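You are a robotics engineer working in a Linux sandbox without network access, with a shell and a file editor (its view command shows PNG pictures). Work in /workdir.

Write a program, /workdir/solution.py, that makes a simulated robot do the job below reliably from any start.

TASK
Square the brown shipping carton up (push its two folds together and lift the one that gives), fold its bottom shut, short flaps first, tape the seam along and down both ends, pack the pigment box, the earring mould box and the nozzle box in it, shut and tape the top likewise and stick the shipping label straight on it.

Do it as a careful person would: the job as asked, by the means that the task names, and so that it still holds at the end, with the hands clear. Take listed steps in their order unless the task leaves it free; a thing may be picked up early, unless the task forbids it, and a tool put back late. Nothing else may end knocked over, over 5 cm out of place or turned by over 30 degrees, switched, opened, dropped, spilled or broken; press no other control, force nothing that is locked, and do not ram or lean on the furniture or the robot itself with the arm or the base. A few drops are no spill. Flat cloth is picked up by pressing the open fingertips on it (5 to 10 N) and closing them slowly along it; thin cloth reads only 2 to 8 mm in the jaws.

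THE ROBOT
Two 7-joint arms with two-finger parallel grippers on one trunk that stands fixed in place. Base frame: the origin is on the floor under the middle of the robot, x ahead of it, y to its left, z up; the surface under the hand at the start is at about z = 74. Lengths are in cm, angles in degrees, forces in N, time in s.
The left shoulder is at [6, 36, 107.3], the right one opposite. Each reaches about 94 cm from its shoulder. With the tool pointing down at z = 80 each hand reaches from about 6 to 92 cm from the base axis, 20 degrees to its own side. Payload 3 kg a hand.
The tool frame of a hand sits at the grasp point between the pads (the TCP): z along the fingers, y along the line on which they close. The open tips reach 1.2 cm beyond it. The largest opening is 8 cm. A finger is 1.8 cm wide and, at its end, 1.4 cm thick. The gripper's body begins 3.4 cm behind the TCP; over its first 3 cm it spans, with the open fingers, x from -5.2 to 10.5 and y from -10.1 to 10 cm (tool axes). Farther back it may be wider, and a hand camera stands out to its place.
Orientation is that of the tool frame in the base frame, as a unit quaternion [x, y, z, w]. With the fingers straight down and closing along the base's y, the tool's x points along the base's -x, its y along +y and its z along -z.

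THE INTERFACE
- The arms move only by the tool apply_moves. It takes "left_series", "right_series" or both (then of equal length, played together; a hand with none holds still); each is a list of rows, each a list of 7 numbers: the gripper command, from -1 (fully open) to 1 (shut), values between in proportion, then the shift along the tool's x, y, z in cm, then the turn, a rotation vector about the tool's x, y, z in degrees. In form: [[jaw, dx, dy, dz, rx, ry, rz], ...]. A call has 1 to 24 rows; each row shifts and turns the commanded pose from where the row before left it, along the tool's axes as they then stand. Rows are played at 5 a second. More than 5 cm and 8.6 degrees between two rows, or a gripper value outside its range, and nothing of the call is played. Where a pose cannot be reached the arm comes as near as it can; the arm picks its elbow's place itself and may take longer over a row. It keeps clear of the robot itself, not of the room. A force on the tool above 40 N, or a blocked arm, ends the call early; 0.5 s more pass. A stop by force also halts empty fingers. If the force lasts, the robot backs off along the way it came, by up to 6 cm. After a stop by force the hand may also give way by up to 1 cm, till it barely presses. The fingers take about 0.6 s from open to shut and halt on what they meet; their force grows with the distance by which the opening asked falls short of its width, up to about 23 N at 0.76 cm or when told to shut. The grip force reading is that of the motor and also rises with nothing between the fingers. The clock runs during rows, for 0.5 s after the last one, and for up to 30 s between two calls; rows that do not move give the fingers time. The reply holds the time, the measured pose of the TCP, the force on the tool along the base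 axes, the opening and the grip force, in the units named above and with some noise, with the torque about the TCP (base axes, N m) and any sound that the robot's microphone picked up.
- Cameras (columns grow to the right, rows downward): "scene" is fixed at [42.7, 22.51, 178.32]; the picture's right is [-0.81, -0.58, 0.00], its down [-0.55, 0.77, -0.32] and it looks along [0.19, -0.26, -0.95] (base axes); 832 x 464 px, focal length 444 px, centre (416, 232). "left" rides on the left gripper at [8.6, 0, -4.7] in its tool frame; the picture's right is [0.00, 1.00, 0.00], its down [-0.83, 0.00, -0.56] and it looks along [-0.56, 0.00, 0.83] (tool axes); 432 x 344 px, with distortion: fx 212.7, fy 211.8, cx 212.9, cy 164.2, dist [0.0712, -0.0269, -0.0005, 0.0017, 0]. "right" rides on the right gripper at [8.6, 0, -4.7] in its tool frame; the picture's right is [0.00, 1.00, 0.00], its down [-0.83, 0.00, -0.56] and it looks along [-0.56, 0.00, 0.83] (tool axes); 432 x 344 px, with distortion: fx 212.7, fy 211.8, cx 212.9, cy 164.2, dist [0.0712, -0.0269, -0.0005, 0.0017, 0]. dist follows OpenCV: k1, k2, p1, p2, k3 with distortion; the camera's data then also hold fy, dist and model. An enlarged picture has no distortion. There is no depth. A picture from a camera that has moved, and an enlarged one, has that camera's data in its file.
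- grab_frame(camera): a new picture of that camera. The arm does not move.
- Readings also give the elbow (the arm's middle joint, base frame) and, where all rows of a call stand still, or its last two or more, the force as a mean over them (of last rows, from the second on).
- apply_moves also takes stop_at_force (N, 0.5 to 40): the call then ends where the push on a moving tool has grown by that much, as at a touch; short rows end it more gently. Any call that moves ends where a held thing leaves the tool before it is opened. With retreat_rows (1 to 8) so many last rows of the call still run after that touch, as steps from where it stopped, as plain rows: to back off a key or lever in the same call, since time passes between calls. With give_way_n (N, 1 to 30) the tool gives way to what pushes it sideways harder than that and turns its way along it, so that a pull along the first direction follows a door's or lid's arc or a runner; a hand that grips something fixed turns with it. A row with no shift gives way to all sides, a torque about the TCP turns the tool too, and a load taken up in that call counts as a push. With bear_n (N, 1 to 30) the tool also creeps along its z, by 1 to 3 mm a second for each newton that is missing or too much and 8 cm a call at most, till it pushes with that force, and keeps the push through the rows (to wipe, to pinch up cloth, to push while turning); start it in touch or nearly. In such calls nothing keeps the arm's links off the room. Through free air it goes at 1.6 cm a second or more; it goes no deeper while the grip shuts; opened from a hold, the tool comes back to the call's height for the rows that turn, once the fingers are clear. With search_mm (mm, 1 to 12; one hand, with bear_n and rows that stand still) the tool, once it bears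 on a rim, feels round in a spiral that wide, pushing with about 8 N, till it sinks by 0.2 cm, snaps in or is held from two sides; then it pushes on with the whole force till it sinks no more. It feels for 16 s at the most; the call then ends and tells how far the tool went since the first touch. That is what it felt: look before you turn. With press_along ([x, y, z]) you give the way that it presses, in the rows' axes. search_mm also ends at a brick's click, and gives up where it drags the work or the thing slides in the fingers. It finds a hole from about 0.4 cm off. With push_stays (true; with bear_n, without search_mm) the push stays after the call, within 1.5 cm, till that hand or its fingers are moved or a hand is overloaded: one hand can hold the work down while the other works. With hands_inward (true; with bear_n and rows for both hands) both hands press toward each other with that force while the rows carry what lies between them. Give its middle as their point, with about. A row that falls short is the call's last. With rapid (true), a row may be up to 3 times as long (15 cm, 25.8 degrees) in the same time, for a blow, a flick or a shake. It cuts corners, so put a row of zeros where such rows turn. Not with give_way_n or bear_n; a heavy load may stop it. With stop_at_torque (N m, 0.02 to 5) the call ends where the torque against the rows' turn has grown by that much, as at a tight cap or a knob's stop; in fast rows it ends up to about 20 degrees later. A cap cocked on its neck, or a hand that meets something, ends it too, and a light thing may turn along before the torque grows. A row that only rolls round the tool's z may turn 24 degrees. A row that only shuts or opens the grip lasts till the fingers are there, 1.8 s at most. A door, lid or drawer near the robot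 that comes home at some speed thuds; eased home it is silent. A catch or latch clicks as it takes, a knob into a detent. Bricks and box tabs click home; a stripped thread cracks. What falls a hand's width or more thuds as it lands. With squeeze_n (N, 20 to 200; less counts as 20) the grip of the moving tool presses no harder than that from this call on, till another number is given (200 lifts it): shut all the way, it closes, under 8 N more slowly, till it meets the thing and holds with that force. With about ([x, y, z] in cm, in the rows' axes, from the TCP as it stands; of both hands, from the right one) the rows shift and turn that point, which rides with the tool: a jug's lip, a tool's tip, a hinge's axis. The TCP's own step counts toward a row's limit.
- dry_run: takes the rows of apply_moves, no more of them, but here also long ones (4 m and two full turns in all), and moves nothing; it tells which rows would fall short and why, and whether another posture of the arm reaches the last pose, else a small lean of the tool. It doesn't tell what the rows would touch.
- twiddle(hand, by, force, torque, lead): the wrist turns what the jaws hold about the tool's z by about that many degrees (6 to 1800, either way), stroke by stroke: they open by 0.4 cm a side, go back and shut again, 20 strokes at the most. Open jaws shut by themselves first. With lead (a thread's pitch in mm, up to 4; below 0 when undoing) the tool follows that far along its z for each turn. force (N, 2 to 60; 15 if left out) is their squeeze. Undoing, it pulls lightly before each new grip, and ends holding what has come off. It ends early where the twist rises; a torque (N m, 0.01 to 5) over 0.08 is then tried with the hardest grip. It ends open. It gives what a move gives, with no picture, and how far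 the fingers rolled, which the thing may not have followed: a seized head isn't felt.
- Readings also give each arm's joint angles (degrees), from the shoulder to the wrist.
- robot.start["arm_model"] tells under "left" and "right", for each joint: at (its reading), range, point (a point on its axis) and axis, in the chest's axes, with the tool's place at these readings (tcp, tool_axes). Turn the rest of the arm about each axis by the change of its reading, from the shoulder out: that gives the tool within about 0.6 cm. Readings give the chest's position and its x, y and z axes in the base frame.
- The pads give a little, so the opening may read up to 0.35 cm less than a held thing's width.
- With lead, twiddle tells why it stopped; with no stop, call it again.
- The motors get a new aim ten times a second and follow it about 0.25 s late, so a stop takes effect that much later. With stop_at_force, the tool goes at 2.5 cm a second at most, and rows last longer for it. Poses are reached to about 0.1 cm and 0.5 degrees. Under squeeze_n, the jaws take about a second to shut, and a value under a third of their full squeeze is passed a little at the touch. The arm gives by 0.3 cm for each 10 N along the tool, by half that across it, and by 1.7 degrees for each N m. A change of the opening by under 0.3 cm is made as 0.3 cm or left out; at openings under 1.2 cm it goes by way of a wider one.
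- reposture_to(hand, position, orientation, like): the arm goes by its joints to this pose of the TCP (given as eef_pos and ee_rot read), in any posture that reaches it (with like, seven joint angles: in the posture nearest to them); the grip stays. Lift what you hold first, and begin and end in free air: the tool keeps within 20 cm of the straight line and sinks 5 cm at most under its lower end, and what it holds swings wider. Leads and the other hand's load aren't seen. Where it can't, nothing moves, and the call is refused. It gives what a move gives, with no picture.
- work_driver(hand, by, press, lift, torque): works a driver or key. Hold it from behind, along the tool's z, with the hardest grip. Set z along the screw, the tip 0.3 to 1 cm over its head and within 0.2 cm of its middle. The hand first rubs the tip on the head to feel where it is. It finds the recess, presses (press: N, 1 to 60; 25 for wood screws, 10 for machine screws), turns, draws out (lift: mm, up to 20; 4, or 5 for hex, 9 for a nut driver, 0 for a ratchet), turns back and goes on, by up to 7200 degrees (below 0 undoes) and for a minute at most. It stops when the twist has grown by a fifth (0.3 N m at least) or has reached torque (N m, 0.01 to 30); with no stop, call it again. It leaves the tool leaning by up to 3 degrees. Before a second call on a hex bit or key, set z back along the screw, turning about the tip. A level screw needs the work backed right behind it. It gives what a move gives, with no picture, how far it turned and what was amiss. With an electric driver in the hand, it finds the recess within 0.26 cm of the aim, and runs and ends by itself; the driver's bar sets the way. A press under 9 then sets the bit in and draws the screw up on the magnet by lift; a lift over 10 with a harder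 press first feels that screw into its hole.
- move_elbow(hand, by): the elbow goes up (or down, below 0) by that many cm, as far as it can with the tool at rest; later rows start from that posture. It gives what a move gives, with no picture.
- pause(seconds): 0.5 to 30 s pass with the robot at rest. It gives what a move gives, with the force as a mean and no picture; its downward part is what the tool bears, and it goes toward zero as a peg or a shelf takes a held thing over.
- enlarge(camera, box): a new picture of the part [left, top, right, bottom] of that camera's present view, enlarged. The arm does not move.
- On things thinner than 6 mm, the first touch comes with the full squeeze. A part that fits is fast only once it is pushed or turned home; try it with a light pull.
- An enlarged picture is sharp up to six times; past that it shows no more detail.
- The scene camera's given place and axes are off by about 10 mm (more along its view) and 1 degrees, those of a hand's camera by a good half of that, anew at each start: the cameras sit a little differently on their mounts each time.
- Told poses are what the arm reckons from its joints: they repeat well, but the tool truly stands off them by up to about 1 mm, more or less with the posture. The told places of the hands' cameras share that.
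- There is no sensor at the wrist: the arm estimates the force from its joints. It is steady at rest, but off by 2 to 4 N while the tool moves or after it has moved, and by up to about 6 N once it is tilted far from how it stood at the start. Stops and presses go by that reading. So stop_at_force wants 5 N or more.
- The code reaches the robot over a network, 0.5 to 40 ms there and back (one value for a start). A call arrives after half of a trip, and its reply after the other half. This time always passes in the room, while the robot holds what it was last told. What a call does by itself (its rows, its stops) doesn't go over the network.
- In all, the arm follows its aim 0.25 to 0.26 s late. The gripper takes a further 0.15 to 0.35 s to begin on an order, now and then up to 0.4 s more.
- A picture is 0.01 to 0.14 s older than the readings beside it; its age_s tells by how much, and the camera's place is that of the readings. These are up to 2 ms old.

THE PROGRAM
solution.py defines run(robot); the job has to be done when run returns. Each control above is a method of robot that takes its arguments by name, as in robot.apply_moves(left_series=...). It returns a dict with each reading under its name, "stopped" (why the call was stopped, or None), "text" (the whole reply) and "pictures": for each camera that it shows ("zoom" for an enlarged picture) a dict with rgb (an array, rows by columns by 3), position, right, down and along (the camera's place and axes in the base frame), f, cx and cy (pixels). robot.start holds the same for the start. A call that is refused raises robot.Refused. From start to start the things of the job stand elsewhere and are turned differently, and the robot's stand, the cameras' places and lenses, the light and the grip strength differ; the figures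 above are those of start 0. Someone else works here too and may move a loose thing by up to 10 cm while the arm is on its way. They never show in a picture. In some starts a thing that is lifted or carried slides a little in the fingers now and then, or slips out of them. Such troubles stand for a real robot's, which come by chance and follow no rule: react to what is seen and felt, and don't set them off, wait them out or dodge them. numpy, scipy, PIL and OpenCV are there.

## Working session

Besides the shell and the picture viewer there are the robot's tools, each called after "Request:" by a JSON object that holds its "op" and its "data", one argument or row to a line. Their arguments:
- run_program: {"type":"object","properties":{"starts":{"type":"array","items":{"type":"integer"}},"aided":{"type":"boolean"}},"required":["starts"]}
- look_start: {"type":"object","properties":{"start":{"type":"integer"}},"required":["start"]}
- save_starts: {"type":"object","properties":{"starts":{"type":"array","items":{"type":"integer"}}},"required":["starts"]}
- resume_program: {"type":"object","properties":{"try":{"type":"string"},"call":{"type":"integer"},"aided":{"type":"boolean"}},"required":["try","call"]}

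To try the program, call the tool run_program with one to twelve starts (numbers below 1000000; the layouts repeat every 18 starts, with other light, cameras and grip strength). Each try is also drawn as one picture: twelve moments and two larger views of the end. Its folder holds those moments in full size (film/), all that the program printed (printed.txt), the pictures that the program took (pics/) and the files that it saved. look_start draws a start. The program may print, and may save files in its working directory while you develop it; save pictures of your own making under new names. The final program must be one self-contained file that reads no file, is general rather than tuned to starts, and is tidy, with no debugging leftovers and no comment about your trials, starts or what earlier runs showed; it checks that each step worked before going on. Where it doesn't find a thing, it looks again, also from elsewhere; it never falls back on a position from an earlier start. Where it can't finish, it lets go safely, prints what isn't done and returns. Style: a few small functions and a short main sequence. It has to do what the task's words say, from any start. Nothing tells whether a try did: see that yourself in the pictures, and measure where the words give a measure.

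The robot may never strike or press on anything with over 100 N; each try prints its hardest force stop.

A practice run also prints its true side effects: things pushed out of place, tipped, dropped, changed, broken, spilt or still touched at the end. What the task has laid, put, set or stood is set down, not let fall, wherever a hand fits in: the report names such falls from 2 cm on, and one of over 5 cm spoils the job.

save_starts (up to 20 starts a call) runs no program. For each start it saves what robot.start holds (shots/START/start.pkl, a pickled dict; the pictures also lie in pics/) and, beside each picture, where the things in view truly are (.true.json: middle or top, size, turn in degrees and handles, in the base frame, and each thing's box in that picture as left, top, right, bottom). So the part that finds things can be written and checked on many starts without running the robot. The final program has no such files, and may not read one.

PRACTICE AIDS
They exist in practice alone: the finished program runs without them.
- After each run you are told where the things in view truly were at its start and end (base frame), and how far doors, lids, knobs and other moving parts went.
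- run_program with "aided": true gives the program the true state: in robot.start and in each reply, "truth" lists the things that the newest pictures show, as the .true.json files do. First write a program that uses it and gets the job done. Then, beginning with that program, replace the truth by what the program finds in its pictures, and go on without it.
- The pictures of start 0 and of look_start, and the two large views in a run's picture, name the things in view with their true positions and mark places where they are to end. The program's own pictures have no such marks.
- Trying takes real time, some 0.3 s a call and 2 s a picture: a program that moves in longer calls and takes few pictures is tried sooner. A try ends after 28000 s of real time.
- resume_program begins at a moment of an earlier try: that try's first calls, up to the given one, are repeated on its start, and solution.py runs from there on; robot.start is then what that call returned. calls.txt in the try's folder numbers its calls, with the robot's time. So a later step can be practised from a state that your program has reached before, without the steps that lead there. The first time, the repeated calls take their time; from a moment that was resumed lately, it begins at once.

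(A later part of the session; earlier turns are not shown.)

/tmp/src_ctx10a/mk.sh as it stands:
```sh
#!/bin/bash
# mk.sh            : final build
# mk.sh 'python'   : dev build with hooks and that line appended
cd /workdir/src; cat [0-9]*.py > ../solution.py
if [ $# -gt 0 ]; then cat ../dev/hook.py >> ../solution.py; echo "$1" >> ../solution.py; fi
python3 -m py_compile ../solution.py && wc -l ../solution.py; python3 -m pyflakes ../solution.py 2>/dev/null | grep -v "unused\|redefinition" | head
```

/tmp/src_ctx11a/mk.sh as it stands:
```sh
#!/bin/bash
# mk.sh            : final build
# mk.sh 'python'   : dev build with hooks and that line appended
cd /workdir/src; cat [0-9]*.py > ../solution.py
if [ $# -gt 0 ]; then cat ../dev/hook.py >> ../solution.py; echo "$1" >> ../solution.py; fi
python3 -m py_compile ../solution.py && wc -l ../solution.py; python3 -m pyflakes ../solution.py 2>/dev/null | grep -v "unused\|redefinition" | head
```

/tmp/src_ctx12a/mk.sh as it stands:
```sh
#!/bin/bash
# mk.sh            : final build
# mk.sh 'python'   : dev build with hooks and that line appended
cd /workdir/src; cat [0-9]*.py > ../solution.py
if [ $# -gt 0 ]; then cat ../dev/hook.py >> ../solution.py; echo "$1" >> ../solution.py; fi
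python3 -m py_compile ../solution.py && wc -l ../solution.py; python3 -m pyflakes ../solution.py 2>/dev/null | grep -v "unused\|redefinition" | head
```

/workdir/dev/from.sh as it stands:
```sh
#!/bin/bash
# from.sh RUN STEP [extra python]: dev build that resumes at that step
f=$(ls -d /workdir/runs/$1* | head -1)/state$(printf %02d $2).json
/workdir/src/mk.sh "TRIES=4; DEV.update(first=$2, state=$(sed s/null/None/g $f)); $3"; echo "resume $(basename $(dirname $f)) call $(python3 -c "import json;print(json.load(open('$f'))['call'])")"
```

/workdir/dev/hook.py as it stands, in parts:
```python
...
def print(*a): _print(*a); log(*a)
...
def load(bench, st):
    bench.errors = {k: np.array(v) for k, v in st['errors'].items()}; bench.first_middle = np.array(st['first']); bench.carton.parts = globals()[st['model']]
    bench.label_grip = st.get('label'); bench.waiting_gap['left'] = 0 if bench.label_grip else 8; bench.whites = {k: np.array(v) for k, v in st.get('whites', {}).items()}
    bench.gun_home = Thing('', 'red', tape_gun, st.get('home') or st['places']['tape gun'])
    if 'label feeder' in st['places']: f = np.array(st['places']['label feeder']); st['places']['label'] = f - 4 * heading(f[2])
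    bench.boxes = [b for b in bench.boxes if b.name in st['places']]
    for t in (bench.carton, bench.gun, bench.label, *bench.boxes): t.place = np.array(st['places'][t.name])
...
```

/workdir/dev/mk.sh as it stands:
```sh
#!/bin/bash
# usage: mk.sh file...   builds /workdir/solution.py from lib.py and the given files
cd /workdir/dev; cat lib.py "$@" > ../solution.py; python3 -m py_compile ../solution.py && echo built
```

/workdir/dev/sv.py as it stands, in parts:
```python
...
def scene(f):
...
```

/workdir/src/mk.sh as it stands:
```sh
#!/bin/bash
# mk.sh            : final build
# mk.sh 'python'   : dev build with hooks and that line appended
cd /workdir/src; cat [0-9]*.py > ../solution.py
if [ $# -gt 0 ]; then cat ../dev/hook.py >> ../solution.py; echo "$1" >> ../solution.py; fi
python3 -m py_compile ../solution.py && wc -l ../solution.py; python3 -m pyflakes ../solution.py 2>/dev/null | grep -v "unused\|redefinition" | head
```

Request:
{"op": "resume_program", "data": {
  "try": "120_start123",
  "call": 549,
  "aided": true
}}

```text
start 123: the program ran to its end; ended at 1009 s after 67 calls; force stops 0; side effects: pigment box was let fall 3 cm into its place; earring mould box was let fall 4 cm into its place; picture: runs/121_start123/film.png
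truly, at the start (base frame, cm): brown shipping carton middle [53.9, -3.2, 74.2], turned -112.0 degrees; pigment box middle [74.2, -8.1, 75.7], turned 24.0 degrees; brown shipping carton inside top [49.8, -1.5, 81.3], turned -112.0 degrees; earring mould box middle [69.7, -23.7, 75.5], turned -65.0 degrees; nozzle box middle [74.6, 4.0, 75.4], turned -57.0 degrees; shipping label middle [51.4, 38.5, 81.5], turned -87.0 degrees; red tape gun middle [65.0, 18.4, 76.9], turned -4.0 degrees; label feeder middle [55.0, 38.7, 77.7], turned -87.0 degrees; brown shipping carton back wall middle [48.7, -16.2, 75.1], turned to 178.0 degrees (shut 90.0, open 0.0); brown shipping carton back top flap middle [56.7, -19.4, 75.1], turned to 0.0 degrees (shut 90.0, open 0.0); brown shipping carton back bottom flap middle [40.7, -12.9, 75.1], turned to 0.0 degrees (shut 90.0, open 0.0); brown shipping carton front top flap middle [61.9, -6.4, 74.2], turned to 0.0 degrees (shut 90.0, open 0.0); brown shipping carton left wall middle [55.0, -0.4, 74.8], turned to 2.0 degrees (shut 90.0, open 0.0); brown shipping carton left top flap middle [62.7, -3.4, 74.8], turned to 0.0 degrees (shut 90.0, open 0.0); brown shipping carton front bottom flap middle [45.9, 0.0, 74.2], turned to 0.0 degrees (shut 90.0, open 0.0); brown shipping carton left bottom flap middle [47.4, 2.7, 74.8], turned to 0.0 degrees (shut 90.0, open 0.0)
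truly, at the end (base frame, cm): brown shipping carton middle [56.1, -8.8, 79.2], turned 18.0 degrees; shipping label middle [54.9, -13.4, 84.5], turned -72.0 degrees; label feeder middle [55.0, 38.7, 77.7], turned -87.0 degrees
truly, parts that move: brown shipping carton back wall turns from 90 (shut) to 0 (open) degrees: 178 at the start, 45 to 178 on the way, 90.4 at the end; brown shipping carton back top flap turns from 90 (shut) to 0 (open) degrees: 0 at the start, -95.2 to 90.9 on the way, 90.2 at the end; brown shipping carton back bottom flap turns from 90 (shut) to 0 (open) degrees: 0 at the start, -95.4 to 90.8 on the way, 90 at the end; brown shipping carton front top flap turns from 90 (shut) to 0 (open) degrees: 0 at the start, -94.5 to 90.3 on the way, 90.3 at the end; brown shipping carton left wall turns from 90 (shut) to 0 (open) degrees: 2 at the start, 2 to 135 on the way, 89.6 at the end; brown shipping carton left top flap turns from 90 (shut) to 0 (open) degrees: 0 at the start, -0.3 to 108.4 on the way, 89.9 at the end; brown shipping carton front bottom flap turns from 90 (shut) to 0 (open) degrees: 0 at the start, -94.8 to 90.3 on the way, 90 at the end; brown shipping carton left bottom flap turns from 90 (shut) to 0 (open) degrees: 0 at the start, 0 to 109.7 on the way, 89.7 at the end
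FINISHED 609
```

```bash
cd /workdir; dev/from.sh 120_start123 21 "
_grip = Arms.grip
def grip(self, hand, gap, **k):
    r = _grip(self, hand, gap, **k)
    if hand == 'left' and gap == 0 and not DEV.get('inj'): DEV['inj'] = 1; raise Trouble('injected')
    return r
Arms.grip = grip"
```

```text
1618 ../solution.py
resume 120_start123 call 549
```

Request:
{"op": "resume_program", "data": {
  "try": "120_start123",
  "call": 549,
  "aided": true
}}

```text
start 123: the program ran to its end; ended at 1022 s after 77 calls; force stops 0; side effects: pigment box was let fall 3 cm into its place; earring mould box was let fall 4 cm into its place; picture: runs/122_start123/film.png
truly, at the start (base frame, cm): brown shipping carton middle [53.9, -3.2, 74.2], turned -112.0 degrees; pigment box middle [74.2, -8.1, 75.7], turned 24.0 degrees; brown shipping carton inside top [49.8, -1.5, 81.3], turned -112.0 degrees; earring mould box middle [69.7, -23.7, 75.5], turned -65.0 degrees; nozzle box middle [74.6, 4.0, 75.4], turned -57.0 degrees; shipping label middle [51.4, 38.5, 81.5], turned -87.0 degrees; red tape gun middle [65.0, 18.4, 76.9], turned -4.0 degrees; label feeder middle [55.0, 38.7, 77.7], turned -87.0 degrees; brown shipping carton back wall middle [48.7, -16.2, 75.1], turned to 178.0 degrees (shut 90.0, open 0.0); brown shipping carton back top flap middle [56.7, -19.4, 75.1], turned to 0.0 degrees (shut 90.0, open 0.0); brown shipping carton back bottom flap middle [40.7, -12.9, 75.1], turned to 0.0 degrees (shut 90.0, open 0.0); brown shipping carton front top flap middle [61.9, -6.4, 74.2], turned to 0.0 degrees (shut 90.0, open 0.0); brown shipping carton left wall middle [55.0, -0.4, 74.8], turned to 2.0 degrees (shut 90.0, open 0.0);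 brown shipping carton left top flap middle [62.7, -3.4, 74.8], turned to 0.0 degrees (shut 90.0, open 0.0); brown shipping carton front bottom flap middle [45.9, 0.0, 74.2], turned to 0.0 degrees (shut 90.0, open 0.0); brown shipping carton left bottom flap middle [47.4, 2.7, 74.8], turned to 0.0 degrees (shut 90.0, open 0.0)
truly, at the end (base frame, cm): brown shipping carton middle [55.9, -8.7, 79.2], turned 18.0 degrees; shipping label middle [54.3, -13.1, 84.5], turned -72.0 degrees; label feeder middle [55.0, 38.7, 77.7], turned -87.0 degrees
truly, parts that move: brown shipping carton back wall turns from 90 (shut) to 0 (open) degrees: 178 at the start, 90.4 to 178 on the way, 90.4 at the end; brown shipping carton back top flap turns from 90 (shut) to 0 (open) degrees: 0 at the start, 0 to 90.3 on the way, 90.2 at the end; brown shipping carton back bottom flap turns from 90 (shut) to 0 (open) degrees: 0 at the start, 0 to 90 on the way, 90 at the end; brown shipping carton front top flap turns from 90 (shut) to 0 (open) degrees: 0 at the start, 0 to 90.3 on the way, 90.3 at the end; brown shipping carton left wall turns from 90 (shut) to 0 (open) degrees: 2 at the start, 2 to 89.6 on the way, 89.6 at the end; brown shipping carton left top flap turns from 90 (shut) to 0 (open) degrees: 0 at the start, 0 to 90 on the way, 89.9 at the end; brown shipping carton front bottom flap turns from 90 (shut) to 0 (open) degrees: 0 at the start, 0 to 90 on the way, 90 at the end; brown shipping carton left bottom flap turns from 90 (shut) to 0 (open) degrees: 0 at the start, 0 to 0 on the way, 0 at the end
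Trying to take the label: injected
FINISHED 619
```

```bash
cd /workdir; src/mk.sh; awk 'length>130' solution.py | wc -l; awk 'length>120' solution.py | wc -l; python3 -m pyflakes solution.py
```

```text
1500 ../solution.py
3
24
python3.13: No module named pyflakes
```

Request:
{"op": "run_program", "data": {
  "starts": [300,301,302,303,304,305,306,307,308]
}}

```text
start 300: the program ran to its end; ended at 940 s after 569 calls; force stops 0; side effects: earring mould box was let fall 3 cm into its place; picture: runs/123_start300/film.png
truly, at the start (base frame, cm): brown shipping carton middle [52.0, -11.1, 74.2], turned -86.0 degrees; pigment box middle [77.6, -11.7, 75.7], turned 134.0 degrees; brown shipping carton inside top [47.6, -11.4, 81.3], turned -86.0 degrees; earring mould box middle [72.0, -26.5, 75.5], turned 59.0 degrees; nozzle box middle [76.1, 0.5, 75.4], turned 14.0 degrees; shipping label middle [59.2, 32.5, 81.5], turned -102.0 degrees; red tape gun middle [60.5, 14.8, 76.9], turned -8.0 degrees; brown shipping carton back wall middle [53.0, -25.0, 75.1], turned to 178.0 degrees (shut 90.0, open 0.0); brown shipping carton back top flap middle [61.6, -24.4, 75.1], turned to 0.0 degrees (shut 90.0, open 0.0); brown shipping carton back bottom flap middle [44.4, -25.7, 75.1], turned to 0.0 degrees (shut 90.0, open 0.0); label feeder middle [62.6, 31.8, 77.7], turned -102.0 degrees; brown shipping carton front top flap middle [60.6, -10.5, 74.2], turned to 0.0 degrees (shut 90.0, open 0.0); brown shipping carton left wall middle [51.8, -8.1, 74.8], turned to 2.0 degrees (shut 90.0, open 0.0); brown shipping carton front bottom flap middle [43.4, -11.7, 74.2], turned to 0.0 degrees (shut 90.0, open 0.0); brown shipping carton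 left top flap middle [60.0, -7.5, 74.8], turned to 0.0 degrees (shut 90.0, open 0.0); brown shipping carton left bottom flap middle [43.6, -8.7, 74.8], turned to 0.0 degrees (shut 90.0, open 0.0)
truly, at the end (base frame, cm): brown shipping carton middle [57.0, -9.3, 79.2], turned 17.0 degrees; shipping label middle [55.8, -13.2, 84.5], turned -73.0 degrees
truly, parts that move: brown shipping carton back wall turns from 90 (shut) to 0 (open) degrees: 178 at the start, 45 to 178 on the way, 91.6 at the end; brown shipping carton back top flap turns from 90 (shut) to 0 (open) degrees: 0 at the start, -95 to 90.7 on the way, 90.2 at the end; brown shipping carton back bottom flap turns from 90 (shut) to 0 (open) degrees: 0 at the start, -94.9 to 90.9 on the way, 90 at the end; brown shipping carton front top flap turns from 90 (shut) to 0 (open) degrees: 0 at the start, -94 to 90.3 on the way, 90.3 at the end; brown shipping carton left wall turns from 90 (shut) to 0 (open) degrees: 2 at the start, 2 to 135 on the way, 88.4 at the end; brown shipping carton front bottom flap turns from 90 (shut) to 0 (open) degrees: 0 at the start, -94.5 to 90.3 on the way, 90 at the end; brown shipping carton left top flap turns from 90 (shut) to 0 (open) degrees: 0 at the start, -0.2 to 110.1 on the way, 89.9 at the end; brown shipping carton left bottom flap turns from 90 (shut) to 0 (open) degrees: 0 at the start, 0 to 110.7 on the way, 89.7 at the end
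Done.

start 301: the program ran to its end; ended at 1035 s after 625 calls; force stops 0; side effects: none; picture: runs/123_start301/film.png
truly, at the start (base frame, cm): brown shipping carton middle [54.6, -20.7, 74.2], turned -66.0 degrees; pigment box middle [79.3, -19.1, 75.7], turned -82.0 degrees; brown shipping carton inside top [50.5, -22.4, 81.3], turned -66.0 degrees; earring mould box middle [79.3, -44.3, 75.5], turned -103.0 degrees; nozzle box middle [67.6, -1.1, 75.4], turned -71.0 degrees; shipping label middle [60.4, 27.5, 81.5], turned -71.0 degrees; red tape gun middle [63.6, 12.7, 76.9], turned -2.0 degrees; brown shipping carton back bottom flap middle [52.2, -36.9, 75.1], turned to 0.0 degrees (shut 90.0, open 0.0); brown shipping carton back wall middle [60.1, -33.5, 75.1], turned to 178.0 degrees (shut 90.0, open 0.0); brown shipping carton left top flap middle [60.9, -14.6, 74.8], turned to 0.0 degrees (shut 90.0, open 0.0); brown shipping carton left wall middle [53.3, -17.9, 74.8], turned to 2.0 degrees (shut 90.0, open 0.0); label feeder middle [63.8, 28.7, 77.7], turned -71.0 degrees; brown shipping carton back top flap middle [68.1, -30.0, 75.1], turned to 0.0 degrees (shut 90.0, open 0.0); brown shipping carton left bottom flap middle [45.8, -21.2, 74.8], turned to 0.0 degrees (shut 90.0, open 0.0); brown shipping carton front top flap middle [62.5, -17.2, 74.2], turned to 0.0 degrees (shut 90.0, open 0.0); brown shipping carton front bottom flap middle [46.6, -24.1, 74.2], turned to 0.0 degrees (shut 90.0, open 0.0)
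truly, at the end (base frame, cm): brown shipping carton middle [57.9, -8.0, 79.2], turned 10.0 degrees; shipping label middle [55.4, -11.8, 84.5], turned -80.0 degrees
truly, parts that move: brown shipping carton back bottom flap turns from 90 (shut) to 0 (open) degrees: 0 at the start, -94.9 to 90.8 on the way, 90 at the end; brown shipping carton back wall turns from 90 (shut) to 0 (open) degrees: 178 at the start, 45 to 178 on the way, 90.8 at the end; brown shipping carton left top flap turns from 90 (shut) to 0 (open) degrees: 0 at the start, -0.2 to 109.6 on the way, 89.9 at the end; brown shipping carton left wall turns from 90 (shut) to 0 (open) degrees: 2 at the start, 2 to 135 on the way, 89.2 at the end; brown shipping carton back top flap turns from 90 (shut) to 0 (open) degrees: 0 at the start, -95.3 to 90.8 on the way, 90.2 at the end; brown shipping carton left bottom flap turns from 90 (shut) to 0 (open) degrees: 0 at the start, 0 to 111.1 on the way, 89.7 at the end; brown shipping carton front top flap turns from 90 (shut) to 0 (open) degrees: 0 at the start, -95 to 90.3 on the way, 90.3 at the end; brown shipping carton front bottom flap turns from 90 (shut) to 0 (open) degrees: 0 at the start, -94.8 to 90.3 on the way, 90 at the end
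Done.

start 302: the program ran to its end; ended at 932 s after 568 calls; force stops 1, the hardest at 91 N; side effects: earring mould box was let fall 3 cm into its place; picture: runs/123_start302/film.png
truly, at the start (base frame, cm): brown shipping carton middle [63.2, -21.3, 74.2], turned -108.0 degrees; pigment box middle [82.6, -34.3, 75.7], turned 45.0 degrees; brown shipping carton inside top [58.9, -19.9, 81.3], turned -108.0 degrees; earring mould box middle [77.8, -49.0, 75.5], turned 125.0 degrees; nozzle box middle [86.5, -12.1, 75.4], turned -35.0 degrees; shipping label middle [71.4, 24.3, 81.5], turned -67.0 degrees; red tape gun middle [69.0, 6.6, 76.9], turned 11.0 degrees; brown shipping carton right bottom flap middle [50.2, -35.0, 74.4], turned to -0.0 degrees (shut 90.0, open 0.0); brown shipping carton right wall middle [58.0, -37.5, 74.4], turned to 2.0 degrees (shut 90.0, open 0.0); brown shipping carton back bottom flap middle [50.7, -32.0, 75.1], turned to 0.0 degrees (shut 90.0, open 0.0); brown shipping carton back wall middle [58.9, -34.6, 75.1], turned to 178.0 degrees (shut 90.0, open 0.0); brown shipping carton left bottom flap middle [56.2, -15.9, 74.8], turned to 0.0 degrees (shut 90.0, open 0.0); brown shipping carton front bottom flap middle [55.0, -18.7, 74.2], turned to 0.0 degrees (shut 90.0, open 0.0); brown shipping carton back top flap middle [67.2, -37.3, 75.1], turned to 0.0 degrees (shut 90.0, open 0.0); brown shipping carton left wall middle [64.1, -18.4, 74.8], turned to 2.0 degrees (shut 90.0, open 0.0); label feeder middle [74.7, 25.8, 77.7], turned -67.0 degrees
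truly, at the end (base frame, cm): brown shipping carton middle [54.7, -11.9, 79.2], turned 23.0 degrees; shipping label middle [53.7, -16.1, 84.5], turned -67.0 degrees; brown shipping carton left top flap middle [51.5, -20.9, 83.9], turned to 89.9 degrees (shut 90.0, open 0.0); brown shipping carton left wall middle [48.2, -22.4, 79.2], turned to 88.3 degrees (shut 90.0, open 0.0)
truly, parts that move: brown shipping carton right bottom flap turns from 90 (shut) to 0 (open) degrees: -0 at the start, -0 to 111.2 on the way, 89.7 at the end; brown shipping carton right wall turns from 90 (shut) to 0 (open) degrees: 2 at the start, 2 to 135 on the way, 88.3 at the end; brown shipping carton back bottom flap turns from 90 (shut) to 0 (open) degrees: 0 at the start, -95.5 to 90.8 on the way, 90 at the end; brown shipping carton back wall turns from 90 (shut) to 0 (open) degrees: 178 at the start, 45 to 178 on the way, 91.7 at the end; brown shipping carton left bottom flap turns from 90 (shut) to 0 (open) degrees: 0 at the start, 0 to 110.4 on the way, 89.7 at the end; brown shipping carton front bottom flap turns from 90 (shut) to 0 (open) degrees: 0 at the start, -94.8 to 90.3 on the way, 90 at the end; brown shipping carton back top flap turns from 90 (shut) to 0 (open) degrees: 0 at the start, -95 to 90.7 on the way, 90.2 at the end; brown shipping carton left wall turns from 90 (shut) to 0 (open) degrees: 2 at the start, 2 to 135 on the way, 88.3 at the end
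Done.

start 303: the program ran to its end; ended at 1015 s after 627 calls; force stops 0; side effects: po pigments was dropped, not set down; pigment box was let fall 19 cm into its place; picture: runs/123_start303/film.png
truly, at the start (base frame, cm): brown shipping carton middle [53.9, -3.2, 74.2], turned -112.0 degrees; pigment box middle [74.2, -8.1, 75.7], turned 24.0 degrees; brown shipping carton inside top [49.8, -1.5, 81.3], turned -112.0 degrees; earring mould box middle [69.7, -23.7, 75.5], turned -65.0 degrees; nozzle box middle [74.6, 4.0, 75.4], turned -57.0 degrees; shipping label middle [51.4, 38.5, 81.5], turned -87.0 degrees; brown shipping carton back wall middle [48.7, -16.2, 75.1], turned to 178.0 degrees (shut 90.0, open 0.0); brown shipping carton back top flap middle [56.7, -19.4, 75.1], turned to 0.0 degrees (shut 90.0, open 0.0); brown shipping carton back bottom flap middle [40.7, -12.9, 75.1], turned to 0.0 degrees (shut 90.0, open 0.0); label feeder middle [55.0, 38.7, 77.7], turned -87.0 degrees; brown shipping carton front top flap middle [61.9, -6.4, 74.2], turned to 0.0 degrees (shut 90.0, open 0.0); red tape gun middle [65.0, 18.4, 76.9], turned -4.0 degrees; brown shipping carton left wall middle [55.0, -0.4, 74.8], turned to 2.0 degrees (shut 90.0, open 0.0); brown shipping carton left top flap middle [62.7, -3.4, 74.8], turned to 0.0 degrees (shut 90.0, open 0.0); brown shipping carton front bottom flap middle [45.9, 0.0, 74.2], turned to 0.0 degrees (shut 90.0, open 0.0); brown shipping carton left bottom flap middle [47.4, 2.7, 74.8], turned to 0.0 degrees (shut 90.0, open 0.0)
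truly, at the end (base frame, cm): brown shipping carton middle [55.9, -9.0, 79.2], turned 18.0 degrees; shipping label middle [54.1, -13.5, 84.5], turned -72.0 degrees; label feeder middle [55.0, 38.7, 77.7], turned -87.0 degrees
truly, parts that move: brown shipping carton back wall turns from 90 (shut) to 0 (open) degrees: 178 at the start, 45 to 178 on the way, 90.8 at the end; brown shipping carton back top flap turns from 90 (shut) to 0 (open) degrees: 0 at the start, -94.2 to 90.8 on the way, 90.2 at the end; brown shipping carton back bottom flap turns from 90 (shut) to 0 (open) degrees: 0 at the start, -94.9 to 90.8 on the way, 90 at the end; brown shipping carton front top flap turns from 90 (shut) to 0 (open) degrees: 0 at the start, -94.1 to 90.3 on the way, 90.2 at the end; brown shipping carton left wall turns from 90 (shut) to 0 (open) degrees: 2 at the start, 2 to 135 on the way, 89.2 at the end; brown shipping carton left top flap turns from 90 (shut) to 0 (open) degrees: 0 at the start, -1.4 to 109.7 on the way, 89.9 at the end; brown shipping carton front bottom flap turns from 90 (shut) to 0 (open) degrees: 0 at the start, -95.3 to 90.3 on the way, 90 at the end; brown shipping carton left bottom flap turns from 90 (shut) to 0 (open) degrees: 0 at the start, 0 to 108.8 on the way, 89.7 at the end
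Trying to pack the pigment box: a move was stopped: stopped in row 5 (right hand): the held thing left the tool; the commanded pose is now the measured one
Done.

start 304: the program ran to its end; ended at 1006 s after 603 calls; force stops 0; side effects: pigment box was let fall 3 cm into its place; earring mould box was let fall 3 cm into its place; picture: runs/123_start304/film.png
truly, at the start (base frame, cm): brown shipping carton middle [59.6, -19.7, 74.2], turned -96.0 degrees; pigment box middle [82.0, -11.9, 75.7], turned -19.0 degrees; brown shipping carton inside top [55.2, -19.2, 81.3], turned -96.0 degrees; earring mould box middle [79.8, -43.4, 75.5], turned -178.0 degrees; nozzle box middle [77.7, -31.3, 75.4], turned 72.0 degrees; shipping label middle [69.6, 27.0, 81.5], turned -52.0 degrees; red tape gun middle [65.5, 7.1, 76.9], turned 3.0 degrees; brown shipping carton back bottom flap middle [49.6, -32.7, 75.1], turned to 0.0 degrees (shut 90.0, open 0.0); label feeder middle [72.4, 29.2, 77.7], turned -52.0 degrees; brown shipping carton back wall middle [58.1, -33.6, 75.1], turned to 178.0 degrees (shut 90.0, open 0.0); brown shipping carton back top flap middle [66.7, -34.5, 75.1], turned to 0.0 degrees (shut 90.0, open 0.0); brown shipping carton front bottom flap middle [51.1, -18.8, 74.2], turned to 0.0 degrees (shut 90.0, open 0.0); brown shipping carton left bottom flap middle [51.8, -15.8, 74.8], turned to 0.0 degrees (shut 90.0, open 0.0); brown shipping carton left wall middle [60.0, -16.7, 74.8], turned to 2.0 degrees (shut 90.0, open 0.0); brown shipping carton front top flap middle [68.2, -20.6, 74.2], turned to 0.0 degrees (shut 90.0, open 0.0); brown shipping carton left top flap middle [68.2, -17.6, 74.8], turned to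 0.0 degrees (shut 90.0, open 0.0)
truly, at the end (base frame, cm): brown shipping carton middle [53.2, -9.6, 79.2], turned 18.0 degrees; shipping label middle [51.6, -13.9, 84.5], turned -72.0 degrees; brown shipping carton left top flap middle [49.4, -18.4, 83.9], turned to 89.9 degrees (shut 90.0, open 0.0)
truly, parts that move: brown shipping carton back bottom flap turns from 90 (shut) to 0 (open) degrees: 0 at the start, -95.6 to 90.8 on the way, 90 at the end; brown shipping carton back wall turns from 90 (shut) to 0 (open) degrees: 178 at the start, 45 to 178 on the way, 91.6 at the end; brown shipping carton back top flap turns from 90 (shut) to 0 (open) degrees: 0 at the start, -94.6 to 90.7 on the way, 90.2 at the end; brown shipping carton front bottom flap turns from 90 (shut) to 0 (open) degrees: 0 at the start, -94.5 to 90.3 on the way, 90 at the end; brown shipping carton left bottom flap turns from 90 (shut) to 0 (open) degrees: 0 at the start, 0 to 110.4 on the way, 89.7 at the end; brown shipping carton left wall turns from 90 (shut) to 0 (open) degrees: 2 at the start, 2 to 135 on the way, 88.4 at the end; brown shipping carton front top flap turns from 90 (shut) to 0 (open) degrees: 0 at the start, -94.3 to 90.3 on the way, 90.3 at the end; brown shipping carton left top flap turns from 90 (shut) to 0 (open) degrees: 0 at the start, 0 to 110.7 on the way, 89.9 at the end
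Trying to pack the earring mould box: the earring mould box is not in the fingers
Done.

start 305: the program ran to its end; ended at 1028 s after 621 calls; force stops 0; side effects: earring mould box was let fall 3 cm into its place; picture: runs/123_start305/film.png
truly, at the start (base frame, cm): brown shipping carton middle [44.0, 2.7, 74.2], turned -83.0 degrees; pigment box middle [69.3, -3.6, 75.7], turned -138.0 degrees; brown shipping carton inside top [39.6, 2.1, 81.3], turned -83.0 degrees; earring mould box middle [67.7, -19.6, 75.5], turned 143.0 degrees; nozzle box middle [64.1, 10.1, 75.4], turned 170.0 degrees; shipping label middle [48.6, 42.5, 81.5], turned -94.0 degrees; red tape gun middle [59.4, 26.0, 76.9], turned -5.0 degrees; label feeder middle [52.1, 42.2, 77.7], turned -94.0 degrees; brown shipping carton back top flap middle [54.3, -10.2, 75.1], turned to 0.0 degrees (shut 90.0, open 0.0); brown shipping carton back wall middle [45.7, -11.2, 75.1], turned to 178.0 degrees (shut 90.0, open 0.0); brown shipping carton back bottom flap middle [37.1, -12.3, 75.1], turned to 0.0 degrees (shut 90.0, open 0.0); brown shipping carton left top flap middle [51.8, 6.7, 74.8], turned to 0.0 degrees (shut 90.0, open 0.0); brown shipping carton front top flap middle [52.6, 3.7, 74.2], turned to 0.0 degrees (shut 90.0, open 0.0); brown shipping carton left wall middle [43.6, 5.7, 74.8], turned to 2.0 degrees (shut 90.0, open 0.0); brown shipping carton front bottom flap middle [35.4, 1.6, 74.2], turned to 0.0 degrees (shut 90.0, open 0.0); leaflet middle [88.5, -3.3, 87.3], turned -85.0 degrees
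truly, at the end (base frame, cm): brown shipping carton middle [49.4, -9.6, 79.2], turned 18.0 degrees; shipping label middle [48.5, -13.9, 84.5], turned -71.0 degrees; label feeder middle [52.1, 42.2, 77.7], turned -94.0 degrees; brown shipping carton left top flap middle [45.4, -18.5, 83.9], turned to 89.9 degrees (shut 90.0, open 0.0); brown shipping carton left wall middle [42.0, -19.6, 79.2], turned to 89.3 degrees (shut 90.0, open 0.0)
truly, parts that move: brown shipping carton back top flap turns from 90 (shut) to 0 (open) degrees: 0 at the start, -95.4 to 90.8 on the way, 90.2 at the end; brown shipping carton back wall turns from 90 (shut) to 0 (open) degrees: 178 at the start, 45 to 178 on the way, 90.7 at the end; brown shipping carton back bottom flap turns from 90 (shut) to 0 (open) degrees: 0 at the start, -96.1 to 90.9 on the way, 90 at the end; brown shipping carton left top flap turns from 90 (shut) to 0 (open) degrees: 0 at the start, -0.1 to 110.5 on the way, 89.9 at the end; brown shipping carton front top flap turns from 90 (shut) to 0 (open) degrees: 0 at the start, -95.4 to 90.3 on the way, 90.3 at the end; brown shipping carton left wall turns from 90 (shut) to 0 (open) degrees: 2 at the start, 2 to 135 on the way, 89.3 at the end; brown shipping carton front bottom flap turns from 90 (shut) to 0 (open) degrees: 0 at the start, -95.6 to 90.3 on the way, 90 at the end; brown shipping carton left bottom flap turns from 90 (shut) to 0 (open) degrees: 0 at the start, 0 to 109.4 on the way, 89.7 at the end
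Done.

start 306: the program ran to its end; ended at 906 s after 550 calls; force stops 0; side effects: pigment box was let fall 2 cm into its place; earring mould box was let fall 4 cm into its place; picture: runs/123_start306/film.png
truly, at the start (base frame, cm): brown shipping carton middle [59.3, -1.7, 74.2], turned -77.0 degrees; pigment box middle [82.2, -18.5, 75.7], turned 136.0 degrees; brown shipping carton inside top [55.0, -2.7, 81.3], turned -77.0 degrees; earring mould box middle [79.6, -34.5, 75.5], turned -104.0 degrees; nozzle box middle [77.2, 0.9, 75.4], turned -175.0 degrees; shipping label middle [67.2, 40.7, 81.5], turned -118.0 degrees; brown shipping carton back bottom flap middle [54.0, -17.3, 75.1], turned to 0.0 degrees (shut 90.0, open 0.0); red tape gun middle [63.8, 21.2, 76.9], turned 4.0 degrees; brown shipping carton back wall middle [62.4, -15.4, 75.1], turned to 178.0 degrees (shut 90.0, open 0.0); label feeder middle [70.3, 39.0, 77.7], turned -118.0 degrees; brown shipping carton back top flap middle [70.8, -13.5, 75.1], turned to 0.0 degrees (shut 90.0, open 0.0); brown shipping carton front bottom flap middle [50.9, -3.6, 74.2], turned to 0.0 degrees (shut 90.0, open 0.0); brown shipping carton left bottom flap middle [50.6, -0.6, 74.8], turned to 0.0 degrees (shut 90.0, open 0.0); brown shipping carton left top flap middle [66.7, 3.0, 74.8], turned to 0.0 degrees (shut 90.0, open 0.0); brown shipping carton left wall middle [58.7, 1.2, 74.8], turned to 2.0 degrees (shut 90.0, open 0.0); brown shipping carton front top flap middle [67.8, 0.2, 74.2], turned to 0.0 degrees (shut 90.0, open 0.0)
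truly, at the end (base frame, cm): brown shipping carton middle [56.3, -9.6, 79.2], turned 19.0 degrees; shipping label middle [54.6, -13.8, 84.5], turned -72.0 degrees
truly, parts that move: brown shipping carton back bottom flap turns from 90 (shut) to 0 (open) degrees: 0 at the start, -93.8 to 90.9 on the way, 90 at the end; brown shipping carton back wall turns from 90 (shut) to 0 (open) degrees: 178 at the start, 45 to 178 on the way, 91.2 at the end; brown shipping carton back top flap turns from 90 (shut) to 0 (open) degrees: 0 at the start, -94.5 to 90.8 on the way, 90.2 at the end; brown shipping carton front bottom flap turns from 90 (shut) to 0 (open) degrees: 0 at the start, -94.7 to 90.3 on the way, 90 at the end; brown shipping carton left bottom flap turns from 90 (shut) to 0 (open) degrees: 0 at the start, 0 to 110.6 on the way, 89.7 at the end; brown shipping carton left top flap turns from 90 (shut) to 0 (open) degrees: 0 at the start, 0 to 109.3 on the way, 89.9 at the end; brown shipping carton left wall turns from 90 (shut) to 0 (open) degrees: 2 at the start, 2 to 135 on the way, 88.8 at the end; brown shipping carton front top flap turns from 90 (shut) to 0 (open) degrees: 0 at the start, -94 to 90.3 on the way, 90.3 at the end
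Trying to square the carton up: the carton is not square
Done.

start 307: the program ran to its end; ended at 1085 s after 661 calls; force stops 0; side effects: pigment box was let fall 3 cm into its place; picture: runs/123_start307/film.png
truly, at the start (base frame, cm): pigment box middle [60.6, -15.7, 75.7], turned -90.0 degrees; brown shipping carton inside top [31.6, -18.5, 81.3], turned -73.0 degrees; earring mould box middle [62.2, -27.9, 75.5], turned -140.0 degrees; nozzle box middle [56.8, -7.1, 75.4], turned -175.0 degrees; shipping label middle [39.1, 32.7, 81.5], turned -78.0 degrees; red tape gun middle [44.1, 11.6, 76.9], turned -4.0 degrees; brown shipping carton back wall middle [40.1, -30.5, 75.1], turned to 178.0 degrees (shut 90.0, open 0.0); brown shipping carton back bottom flap middle [31.8, -33.1, 75.1], turned to 0.0 degrees (shut 90.0, open 0.0); brown shipping carton back top flap middle [48.3, -27.9, 75.1], turned to 0.0 degrees (shut 90.0, open 0.0); brown shipping carton front bottom flap middle [27.6, -19.8, 74.2], turned to 0.0 degrees (shut 90.0, open 0.0); brown shipping carton left wall middle [35.0, -14.3, 74.8], turned to 2.0 degrees (shut 90.0, open 0.0); brown shipping carton front top flap middle [44.1, -14.6, 74.2], turned to 0.0 degrees (shut 90.0, open 0.0); brown shipping carton left bottom flap middle [27.1, -16.8, 74.8], turned to 0.0 degrees (shut 90.0, open 0.0); brown shipping carton left top flap middle [42.8, -11.8, 74.8], turned to 0.0 degrees (shut 90.0, open 0.0); label feeder middle [42.6, 33.5, 77.7], turned -78.0 degrees; leaflet middle [79.0, -15.9, 87.3], turned -91.0 degrees
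truly, at the end (base frame, cm): brown shipping carton middle [52.8, -8.6, 79.2], turned 18.0 degrees; shipping label middle [57.1, -11.2, 84.5], turned 110.0 degrees; label feeder middle [42.6, 33.5, 77.7], turned -78.0 degrees
truly, parts that move: brown shipping carton back wall turns from 90 (shut) to 0 (open) degrees: 178 at the start, 45 to 178 on the way, 90.9 at the end; brown shipping carton back bottom flap turns from 90 (shut) to 0 (open) degrees: 0 at the start, -95.8 to 90.8 on the way, 90 at the end; brown shipping carton back top flap turns from 90 (shut) to 0 (open) degrees: 0 at the start, -95.7 to 90.8 on the way, 90.2 at the end; brown shipping carton front bottom flap turns from 90 (shut) to 0 (open) degrees: 0 at the start, -95.7 to 90.3 on the way, 90 at the end; brown shipping carton left wall turns from 90 (shut) to 0 (open) degrees: 2 at the start, 2 to 135 on the way, 89.1 at the end; brown shipping carton front top flap turns from 90 (shut) to 0 (open) degrees: 0 at the start, -94.1 to 90.3 on the way, 90.3 at the end; brown shipping carton left bottom flap turns from 90 (shut) to 0 (open) degrees: 0 at the start, 0 to 109.5 on the way, 89.7 at the end; brown shipping carton left top flap turns from 90 (shut) to 0 (open) degrees: 0 at the start, 0 to 109.8 on the way, 89.9 at the end
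Done.

start 308: the program ran to its end; ended at 1003 s after 615 calls; force stops 0; side effects: pigment box was let fall 3 cm into its place; earring mould box was let fall 4 cm into its place; picture: runs/123_start308/film.png
truly, at the start (base frame, cm): brown shipping carton middle [53.4, -7.5, 74.2], turned -101.0 degrees; pigment box middle [73.7, -23.8, 75.7], turned 79.0 degrees; brown shipping carton inside top [49.0, -6.6, 81.3], turned -101.0 degrees; earring mould box middle [62.1, -42.8, 75.5], turned 155.0 degrees; nozzle box middle [72.6, -8.6, 75.4], turned 115.0 degrees; shipping label middle [57.3, 35.4, 81.5], turned -102.0 degrees; red tape gun middle [60.6, 17.7, 76.9], turned -5.0 degrees; brown shipping carton back wall middle [50.6, -21.2, 75.1], turned to 178.0 degrees (shut 90.0, open 0.0); brown shipping carton back top flap middle [59.0, -22.9, 75.1], turned to 0.0 degrees (shut 90.0, open 0.0); brown shipping carton left wall middle [54.0, -4.5, 74.8], turned to 2.0 degrees (shut 90.0, open 0.0); label feeder middle [60.8, 34.7, 77.7], turned -102.0 degrees; brown shipping carton left top flap middle [62.0, -6.2, 74.8], turned to 0.0 degrees (shut 90.0, open 0.0); brown shipping carton back bottom flap middle [42.1, -19.5, 75.1], turned to 0.0 degrees (shut 90.0, open 0.0); brown shipping carton left bottom flap middle [45.9, -2.9, 74.8], turned to 0.0 degrees (shut 90.0, open 0.0); brown shipping carton front top flap middle [61.8, -9.2, 74.2], turned to 0.0 degrees (shut 90.0, open 0.0); brown shipping carton front bottom flap middle [44.9, -5.8, 74.2], turned to 0.0 degrees (shut 90.0, open 0.0)
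truly, at the end (base frame, cm): brown shipping carton middle [56.3, -10.1, 79.2], turned 19.0 degrees; shipping label middle [55.2, -14.3, 84.5], turned -72.0 degrees
truly, parts that move: brown shipping carton back wall turns from 90 (shut) to 0 (open) degrees: 178 at the start, 45 to 178 on the way, 91.2 at the end; brown shipping carton back top flap turns from 90 (shut) to 0 (open) degrees: 0 at the start, -95.4 to 90.7 on the way, 90.2 at the end; brown shipping carton left wall turns from 90 (shut) to 0 (open) degrees: 2 at the start, 2 to 135 on the way, 88.8 at the end; brown shipping carton left top flap turns from 90 (shut) to 0 (open) degrees: 0 at the start, -0.1 to 108.7 on the way, 89.9 at the end; brown shipping carton back bottom flap turns from 90 (shut) to 0 (open) degrees: 0 at the start, -95.2 to 90.8 on the way, 90 at the end; brown shipping carton left bottom flap turns from 90 (shut) to 0 (open) degrees: 0 at the start, 0 to 110.4 on the way, 89.7 at the end; brown shipping carton front top flap turns from 90 (shut) to 0 (open) degrees: 0 at the start, -94.7 to 90.3 on the way, 90.3 at the end; brown shipping carton front bottom flap turns from 90 (shut) to 0 (open) degrees: 0 at the start, -95.3 to 90.3 on the way, 90 at the end
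Done.
```

```bash
cd /workdir; python3 - <<'EOF'
import glob,json,os
d='runs/117_start230/'
print(sorted(os.listdir(d+'pics'),key=lambda s:int(s.split('_')[0]))[-26:])
EOF
grep -v "apply_moves$\|grab_frame$\|reposture_to$\|pause$" runs/123_start302/calls.txt | head; tail -42 runs/123_start302/calls.txt | head -16; grep -h -A1 "take_label:138[47]\|take_label:13[45]7" runs/11[27]*/joints.txt runs/120*/joints.txt | grep -B1 reposture | grep -v "^--" | cut -d'|' -f1 | paste - - 
```

```text
['638_left.png', '638_left.json', '646_scene.json', '646_scene.png', '650_left.png', '650_left.json', '651_right.json', '651_right.png', '652_scene.png', '652_scene.json', '656_right.png', '656_right.json', '657_scene.json', '657_scene.png', '671_left.json', '671_left.png', '672_right.json', '672_right.png', '673_scene.json', '673_scene.png', '674_left.json', '674_left.png', '675_right.png', '675_right.json', '676_scene.png', '676_scene.json']
527 857.6 s apply_moves
528 859.7 s apply_moves
529 861.6 s apply_moves
530 866.9 s apply_moves
531 868.2 s apply_moves
532 869.1 s apply_moves
533 871.4 s reposture_to
534 871.4 s grab_frame
535 875.2 s apply_moves
536 876.0 s reposture_to
537 877.4 s reposture_to
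538 877.4 s grab_frame
539 877.5 s grab_frame
540 877.5 s grab_frame
541 880.0 s apply_moves
542 882.7 s reposture_to
696 take_label:1384 6 -17 29 155 -50 77 5 	697 reposture:292 -31 -46 0 157 0 68 -31 
566 take_label:1384 -11 -8 12 145 78 23 4 	567 reposture:292 -32 -45 0 157 0 68 -31 
555 take_label:1384 0 8 8 126 -70 25 -11 	556 reposture:292 -31 -46 0 157 0 68 -31 
552 take_label:1384 1 6 1 126 -65 34 -4 	553 reposture:292 -31 -46 0 157 0 68 -31 
586 take_label:1384 5 9 5 123 -66 32 -7 	587 reposture:292 -31 -46 0 157 0 68 -31 
536 take_label:1384 17 17 -6 112 -59 33 -13 	537 reposture:292 -30 -46 0 157 0 68 -31 
535 take_label:1384 -5 -13 3 152 -70 22 7 	536 reposture:292 -31 -46 0 157 0 68 -31 
538 take_label:1384 1 -9 10 146 -65 26 9 	539 reposture:292 -31 -46 0 157 0 68 -31 
560 take_label:1384 -13 -5 18 142 87 30 6 	561 reposture:292 -31 -46 0 157 0 68 -31 
603 take_label:1384 9 8 -16 124 65 40 2 	604 reposture:292 -31 -46 0 157 0 68 -31 
559 take_label:1384 5 9 5 123 -66 32 -7 	560 reposture:292 -31 -46 0 157 0 68 -31 
610 take_label:1384 0 14 10 117 -64 25 -3 	611 reposture:292 -22 -33 -2 149 -8 59 -29 
636 take_label:1384 6 -17 29 155 -50 78 5 	637 reposture:292 -31 -46 0 157 0 68 -31 
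592 take_label:1384 -14 -8 14 145 78 23 4 	593 reposture:292 -31 -45 0 157 0 68 -31 
599 take_label:1387 12 7 -16 127 67 23 0 	600 reposture:292 -30 -46 0 157 0 68 -31 
600 take_label:1387 15 -17 2 154 -70 46 0 	601 reposture:292 -31 -46 0 157 0 68 -31 
565 take_label:1387 -11 -5 15 142 78 21 6 	566 reposture:292 -32 -45 0 157 0 68 -31 
565 take_label:1387 4 0 11 135 -64 38 0 	566 reposture:292 -31 -46 0 157 0 68 -31 
565 take_label:1387 1 15 9 117 -63 26 -4 	566 reposture:292 -31 -45 0 157 0 68 -31 
543 take_label:1387 7 12 4 119 -60 35 6 	544 reposture:292 -31 -46 0 157 0 68 -31 
580 take_label:1387 -16 -18 -4 155 69 45 1 	581 reposture:292 -31 -46 0 157 0 68 -31 
575 take_label:1387 1 7 1 126 -64 35 -5 	576 reposture:292 -31 -46 0 157 0 68 -31 
```

```bash
cd /workdir; python3 - <<'EOF'
import os,cv2,numpy as np
d='runs/123_start302/pics/'
s=[f for f in sorted(os.listdir(d),key=lambda s:int(s.split('_')[0])) if f.endswith('png')][-15:]; print(s)
cv2.imwrite('pics/t.jpg',np.vstack([cv2.imread('runs/117_start230/pics/646_scene.png'),cv2.imread(d+s[-12])]))
EOF
```

```text
['553_scene.png', '554_scene.png', '557_left.png', '565_scene.png', '569_left.png', '570_right.png', '571_scene.png', '575_right.png', '576_scene.png', '590_left.png', '591_right.png', '592_scene.png', '593_left.png', '594_right.png', '595_scene.png']
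```

View /workdir/pics/t.jpg

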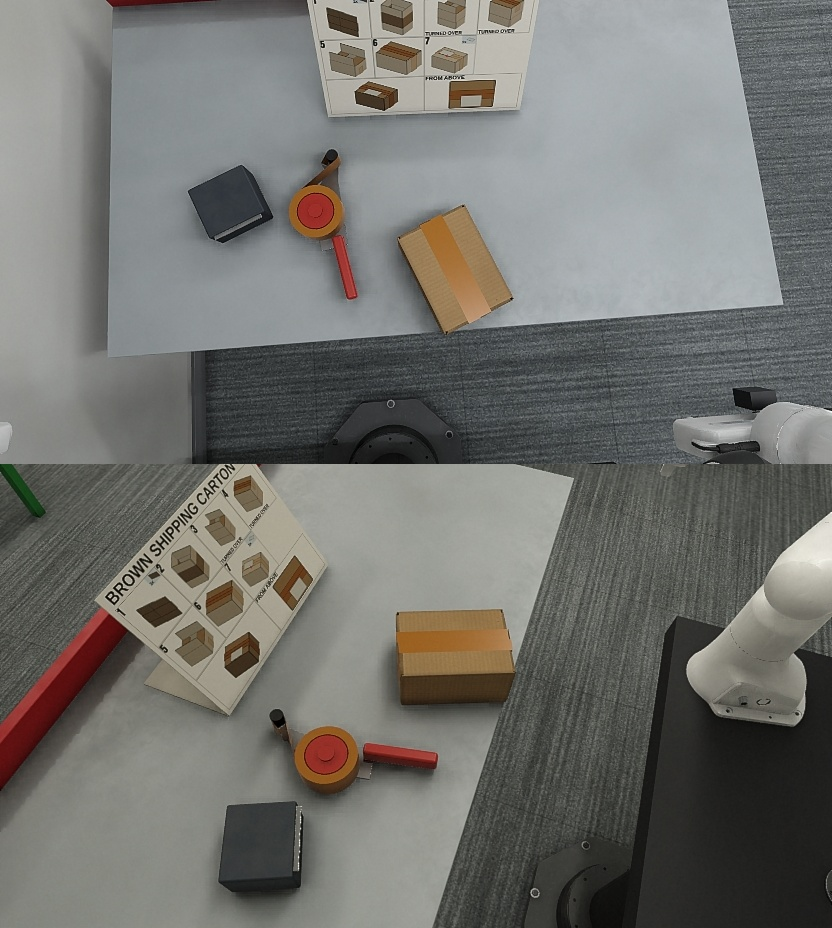

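```bash
cd /workdir; python3 - <<'EOF'
import json,numpy as np,glob,cv2,os
c=json.load(open('runs/117_start230/pics/646_scene.json')); print(c)
def hit(u,v,z):
    r=np.array(c['along'])+(u-c['cx'])/c['f']*np.array(c['right'])+(v-c['cy'])/c['f']*np.array(c['down']); p=np.array(c['position']); return p+r*(z-p[2])/r[2]
print(hit(206,360,0),hit(205,455,0),'table',hit(108,357,74),hit(112,20,74),hit(782,304,74))
ims=[]
for L in range(18):
    ds=[d for d in glob.glob('shots/*') if int(d.split('/')[1])%18==L]
    best=min(ds,key=lambda d: abs(json.load(open(glob.glob(d+'/pics/*scene.json')[0]))['position'][1]))
    im=cv2.resize(cv2.imread(glob.glob(best+'/pics/*scene.png')[0]),None,fx=.45,fy=.45,interpolation=cv2.INTER_AREA); cv2.putText(im,f'{L} {best[6:]}',(5,20),0,.6,(0,255,255),2); ims.append(im)
ims+= [ims[0]*0]*2
cv2.imwrite('pics/t.jpg',np.vstack([np.hstack(ims[i:i+4]) for i in range(0,20,4)]))
EOF
cat dev/kin.py | head -50
```

```text
{'position': [50.32, -8.65, 181.88], 'right': [-0.0639, -0.998, 0.0], 'down': [-0.9861, 0.0632, -0.1538], 'along': [0.1535, -0.0098, -0.9881], 'f': 517.7, 'cx': 416.0, 'cy': 232.0, 'age_s': 0.097}
[38.90688177 64.13823455  0.        ] [ 8.01843822 64.52299218  0.        ] table [45.41866105 54.40154405 74.        ] [119.68488841  55.52836166  74.        ] [ 47.24022216 -84.15815196  74.        ]
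import pickle, numpy as np
from scipy.spatial.transform import Rotation as Rot
_s = pickle.load(open('/workdir/shots/0/start.pkl', 'rb'))
class Arm:
    def __init__(s, model, chest):
        s.at = np.array(model['at']); s.lim = np.array(model['range']); s.pt = np.array(model['point']) + chest
        s.ax = np.array(model['axis']); s.ax /= np.linalg.norm(s.ax, axis=1)[:, None]
        s.tcp = np.array(model['tcp']) + chest; s.R = Rot.from_matrix(np.array(model['tool_axes']).T).as_matrix()
        s.K = [np.array([[0, -a[2], a[1]], [a[2], 0, -a[0]], [-a[1], a[0], 0]]) for a in s.ax]; s.K2 = [k @ k for k in s.K]
    def fk(s, q):
        R, t = np.eye(3), np.zeros(3); pts, axs = [], []
        for i, d in enumerate(np.radians(q - s.at)):
            pts.append(R @ s.pt[i] + t); axs.append(R @ s.ax[i])
            Q = np.eye(3) + np.sin(d) * s.K[i] + (1 - np.cos(d)) * s.K2[i]
            t = t + R @ (s.pt[i] - Q @ s.pt[i]); R = R @ Q
        return R @ s.tcp + t, R @ s.R, np.array(pts), np.array(axs)
    def ik(s, p, R, q, iters=60, centre=0.05):
        q = np.array(q, float); mid = s.lim.mean(1); half = (s.lim[:, 1] - s.lim[:, 0]) / 2
        for it in range(iters):
            a, A, pts, axs = s.fk(q)
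            e = np.r_[(p - a) / 30, Rot.from_matrix(R @ A.T).as_rotvec()]
            if np.linalg.norm(e) < 1e-3 and it > 3: break
            J = np.vstack([np.cross(axs, a - pts).T / 30, axs.T])
            Ji = J.T @ np.linalg.inv(J @ J.T + 1e-3 * np.eye(6))
            n = (q - mid) / half
            dq = Ji @ e + (np.eye(7) - Ji @ J) @ (-centre * n ** 5 * 4)
            q = np.clip(q + np.degrees(dq * min(1, 0.4 / np.abs(dq).max())), s.lim[:, 0] + 1, s.lim[:, 1] - 1)
        return q, np.linalg.norm(e)
    def margin(s, q): return np.minimum(q - s.lim[:, 0], s.lim[:, 1] - q).min()
ARM = {h: Arm(_s['arm_model'][h], np.array(_s['chest position'])) for h in ('left', 'right')}
```

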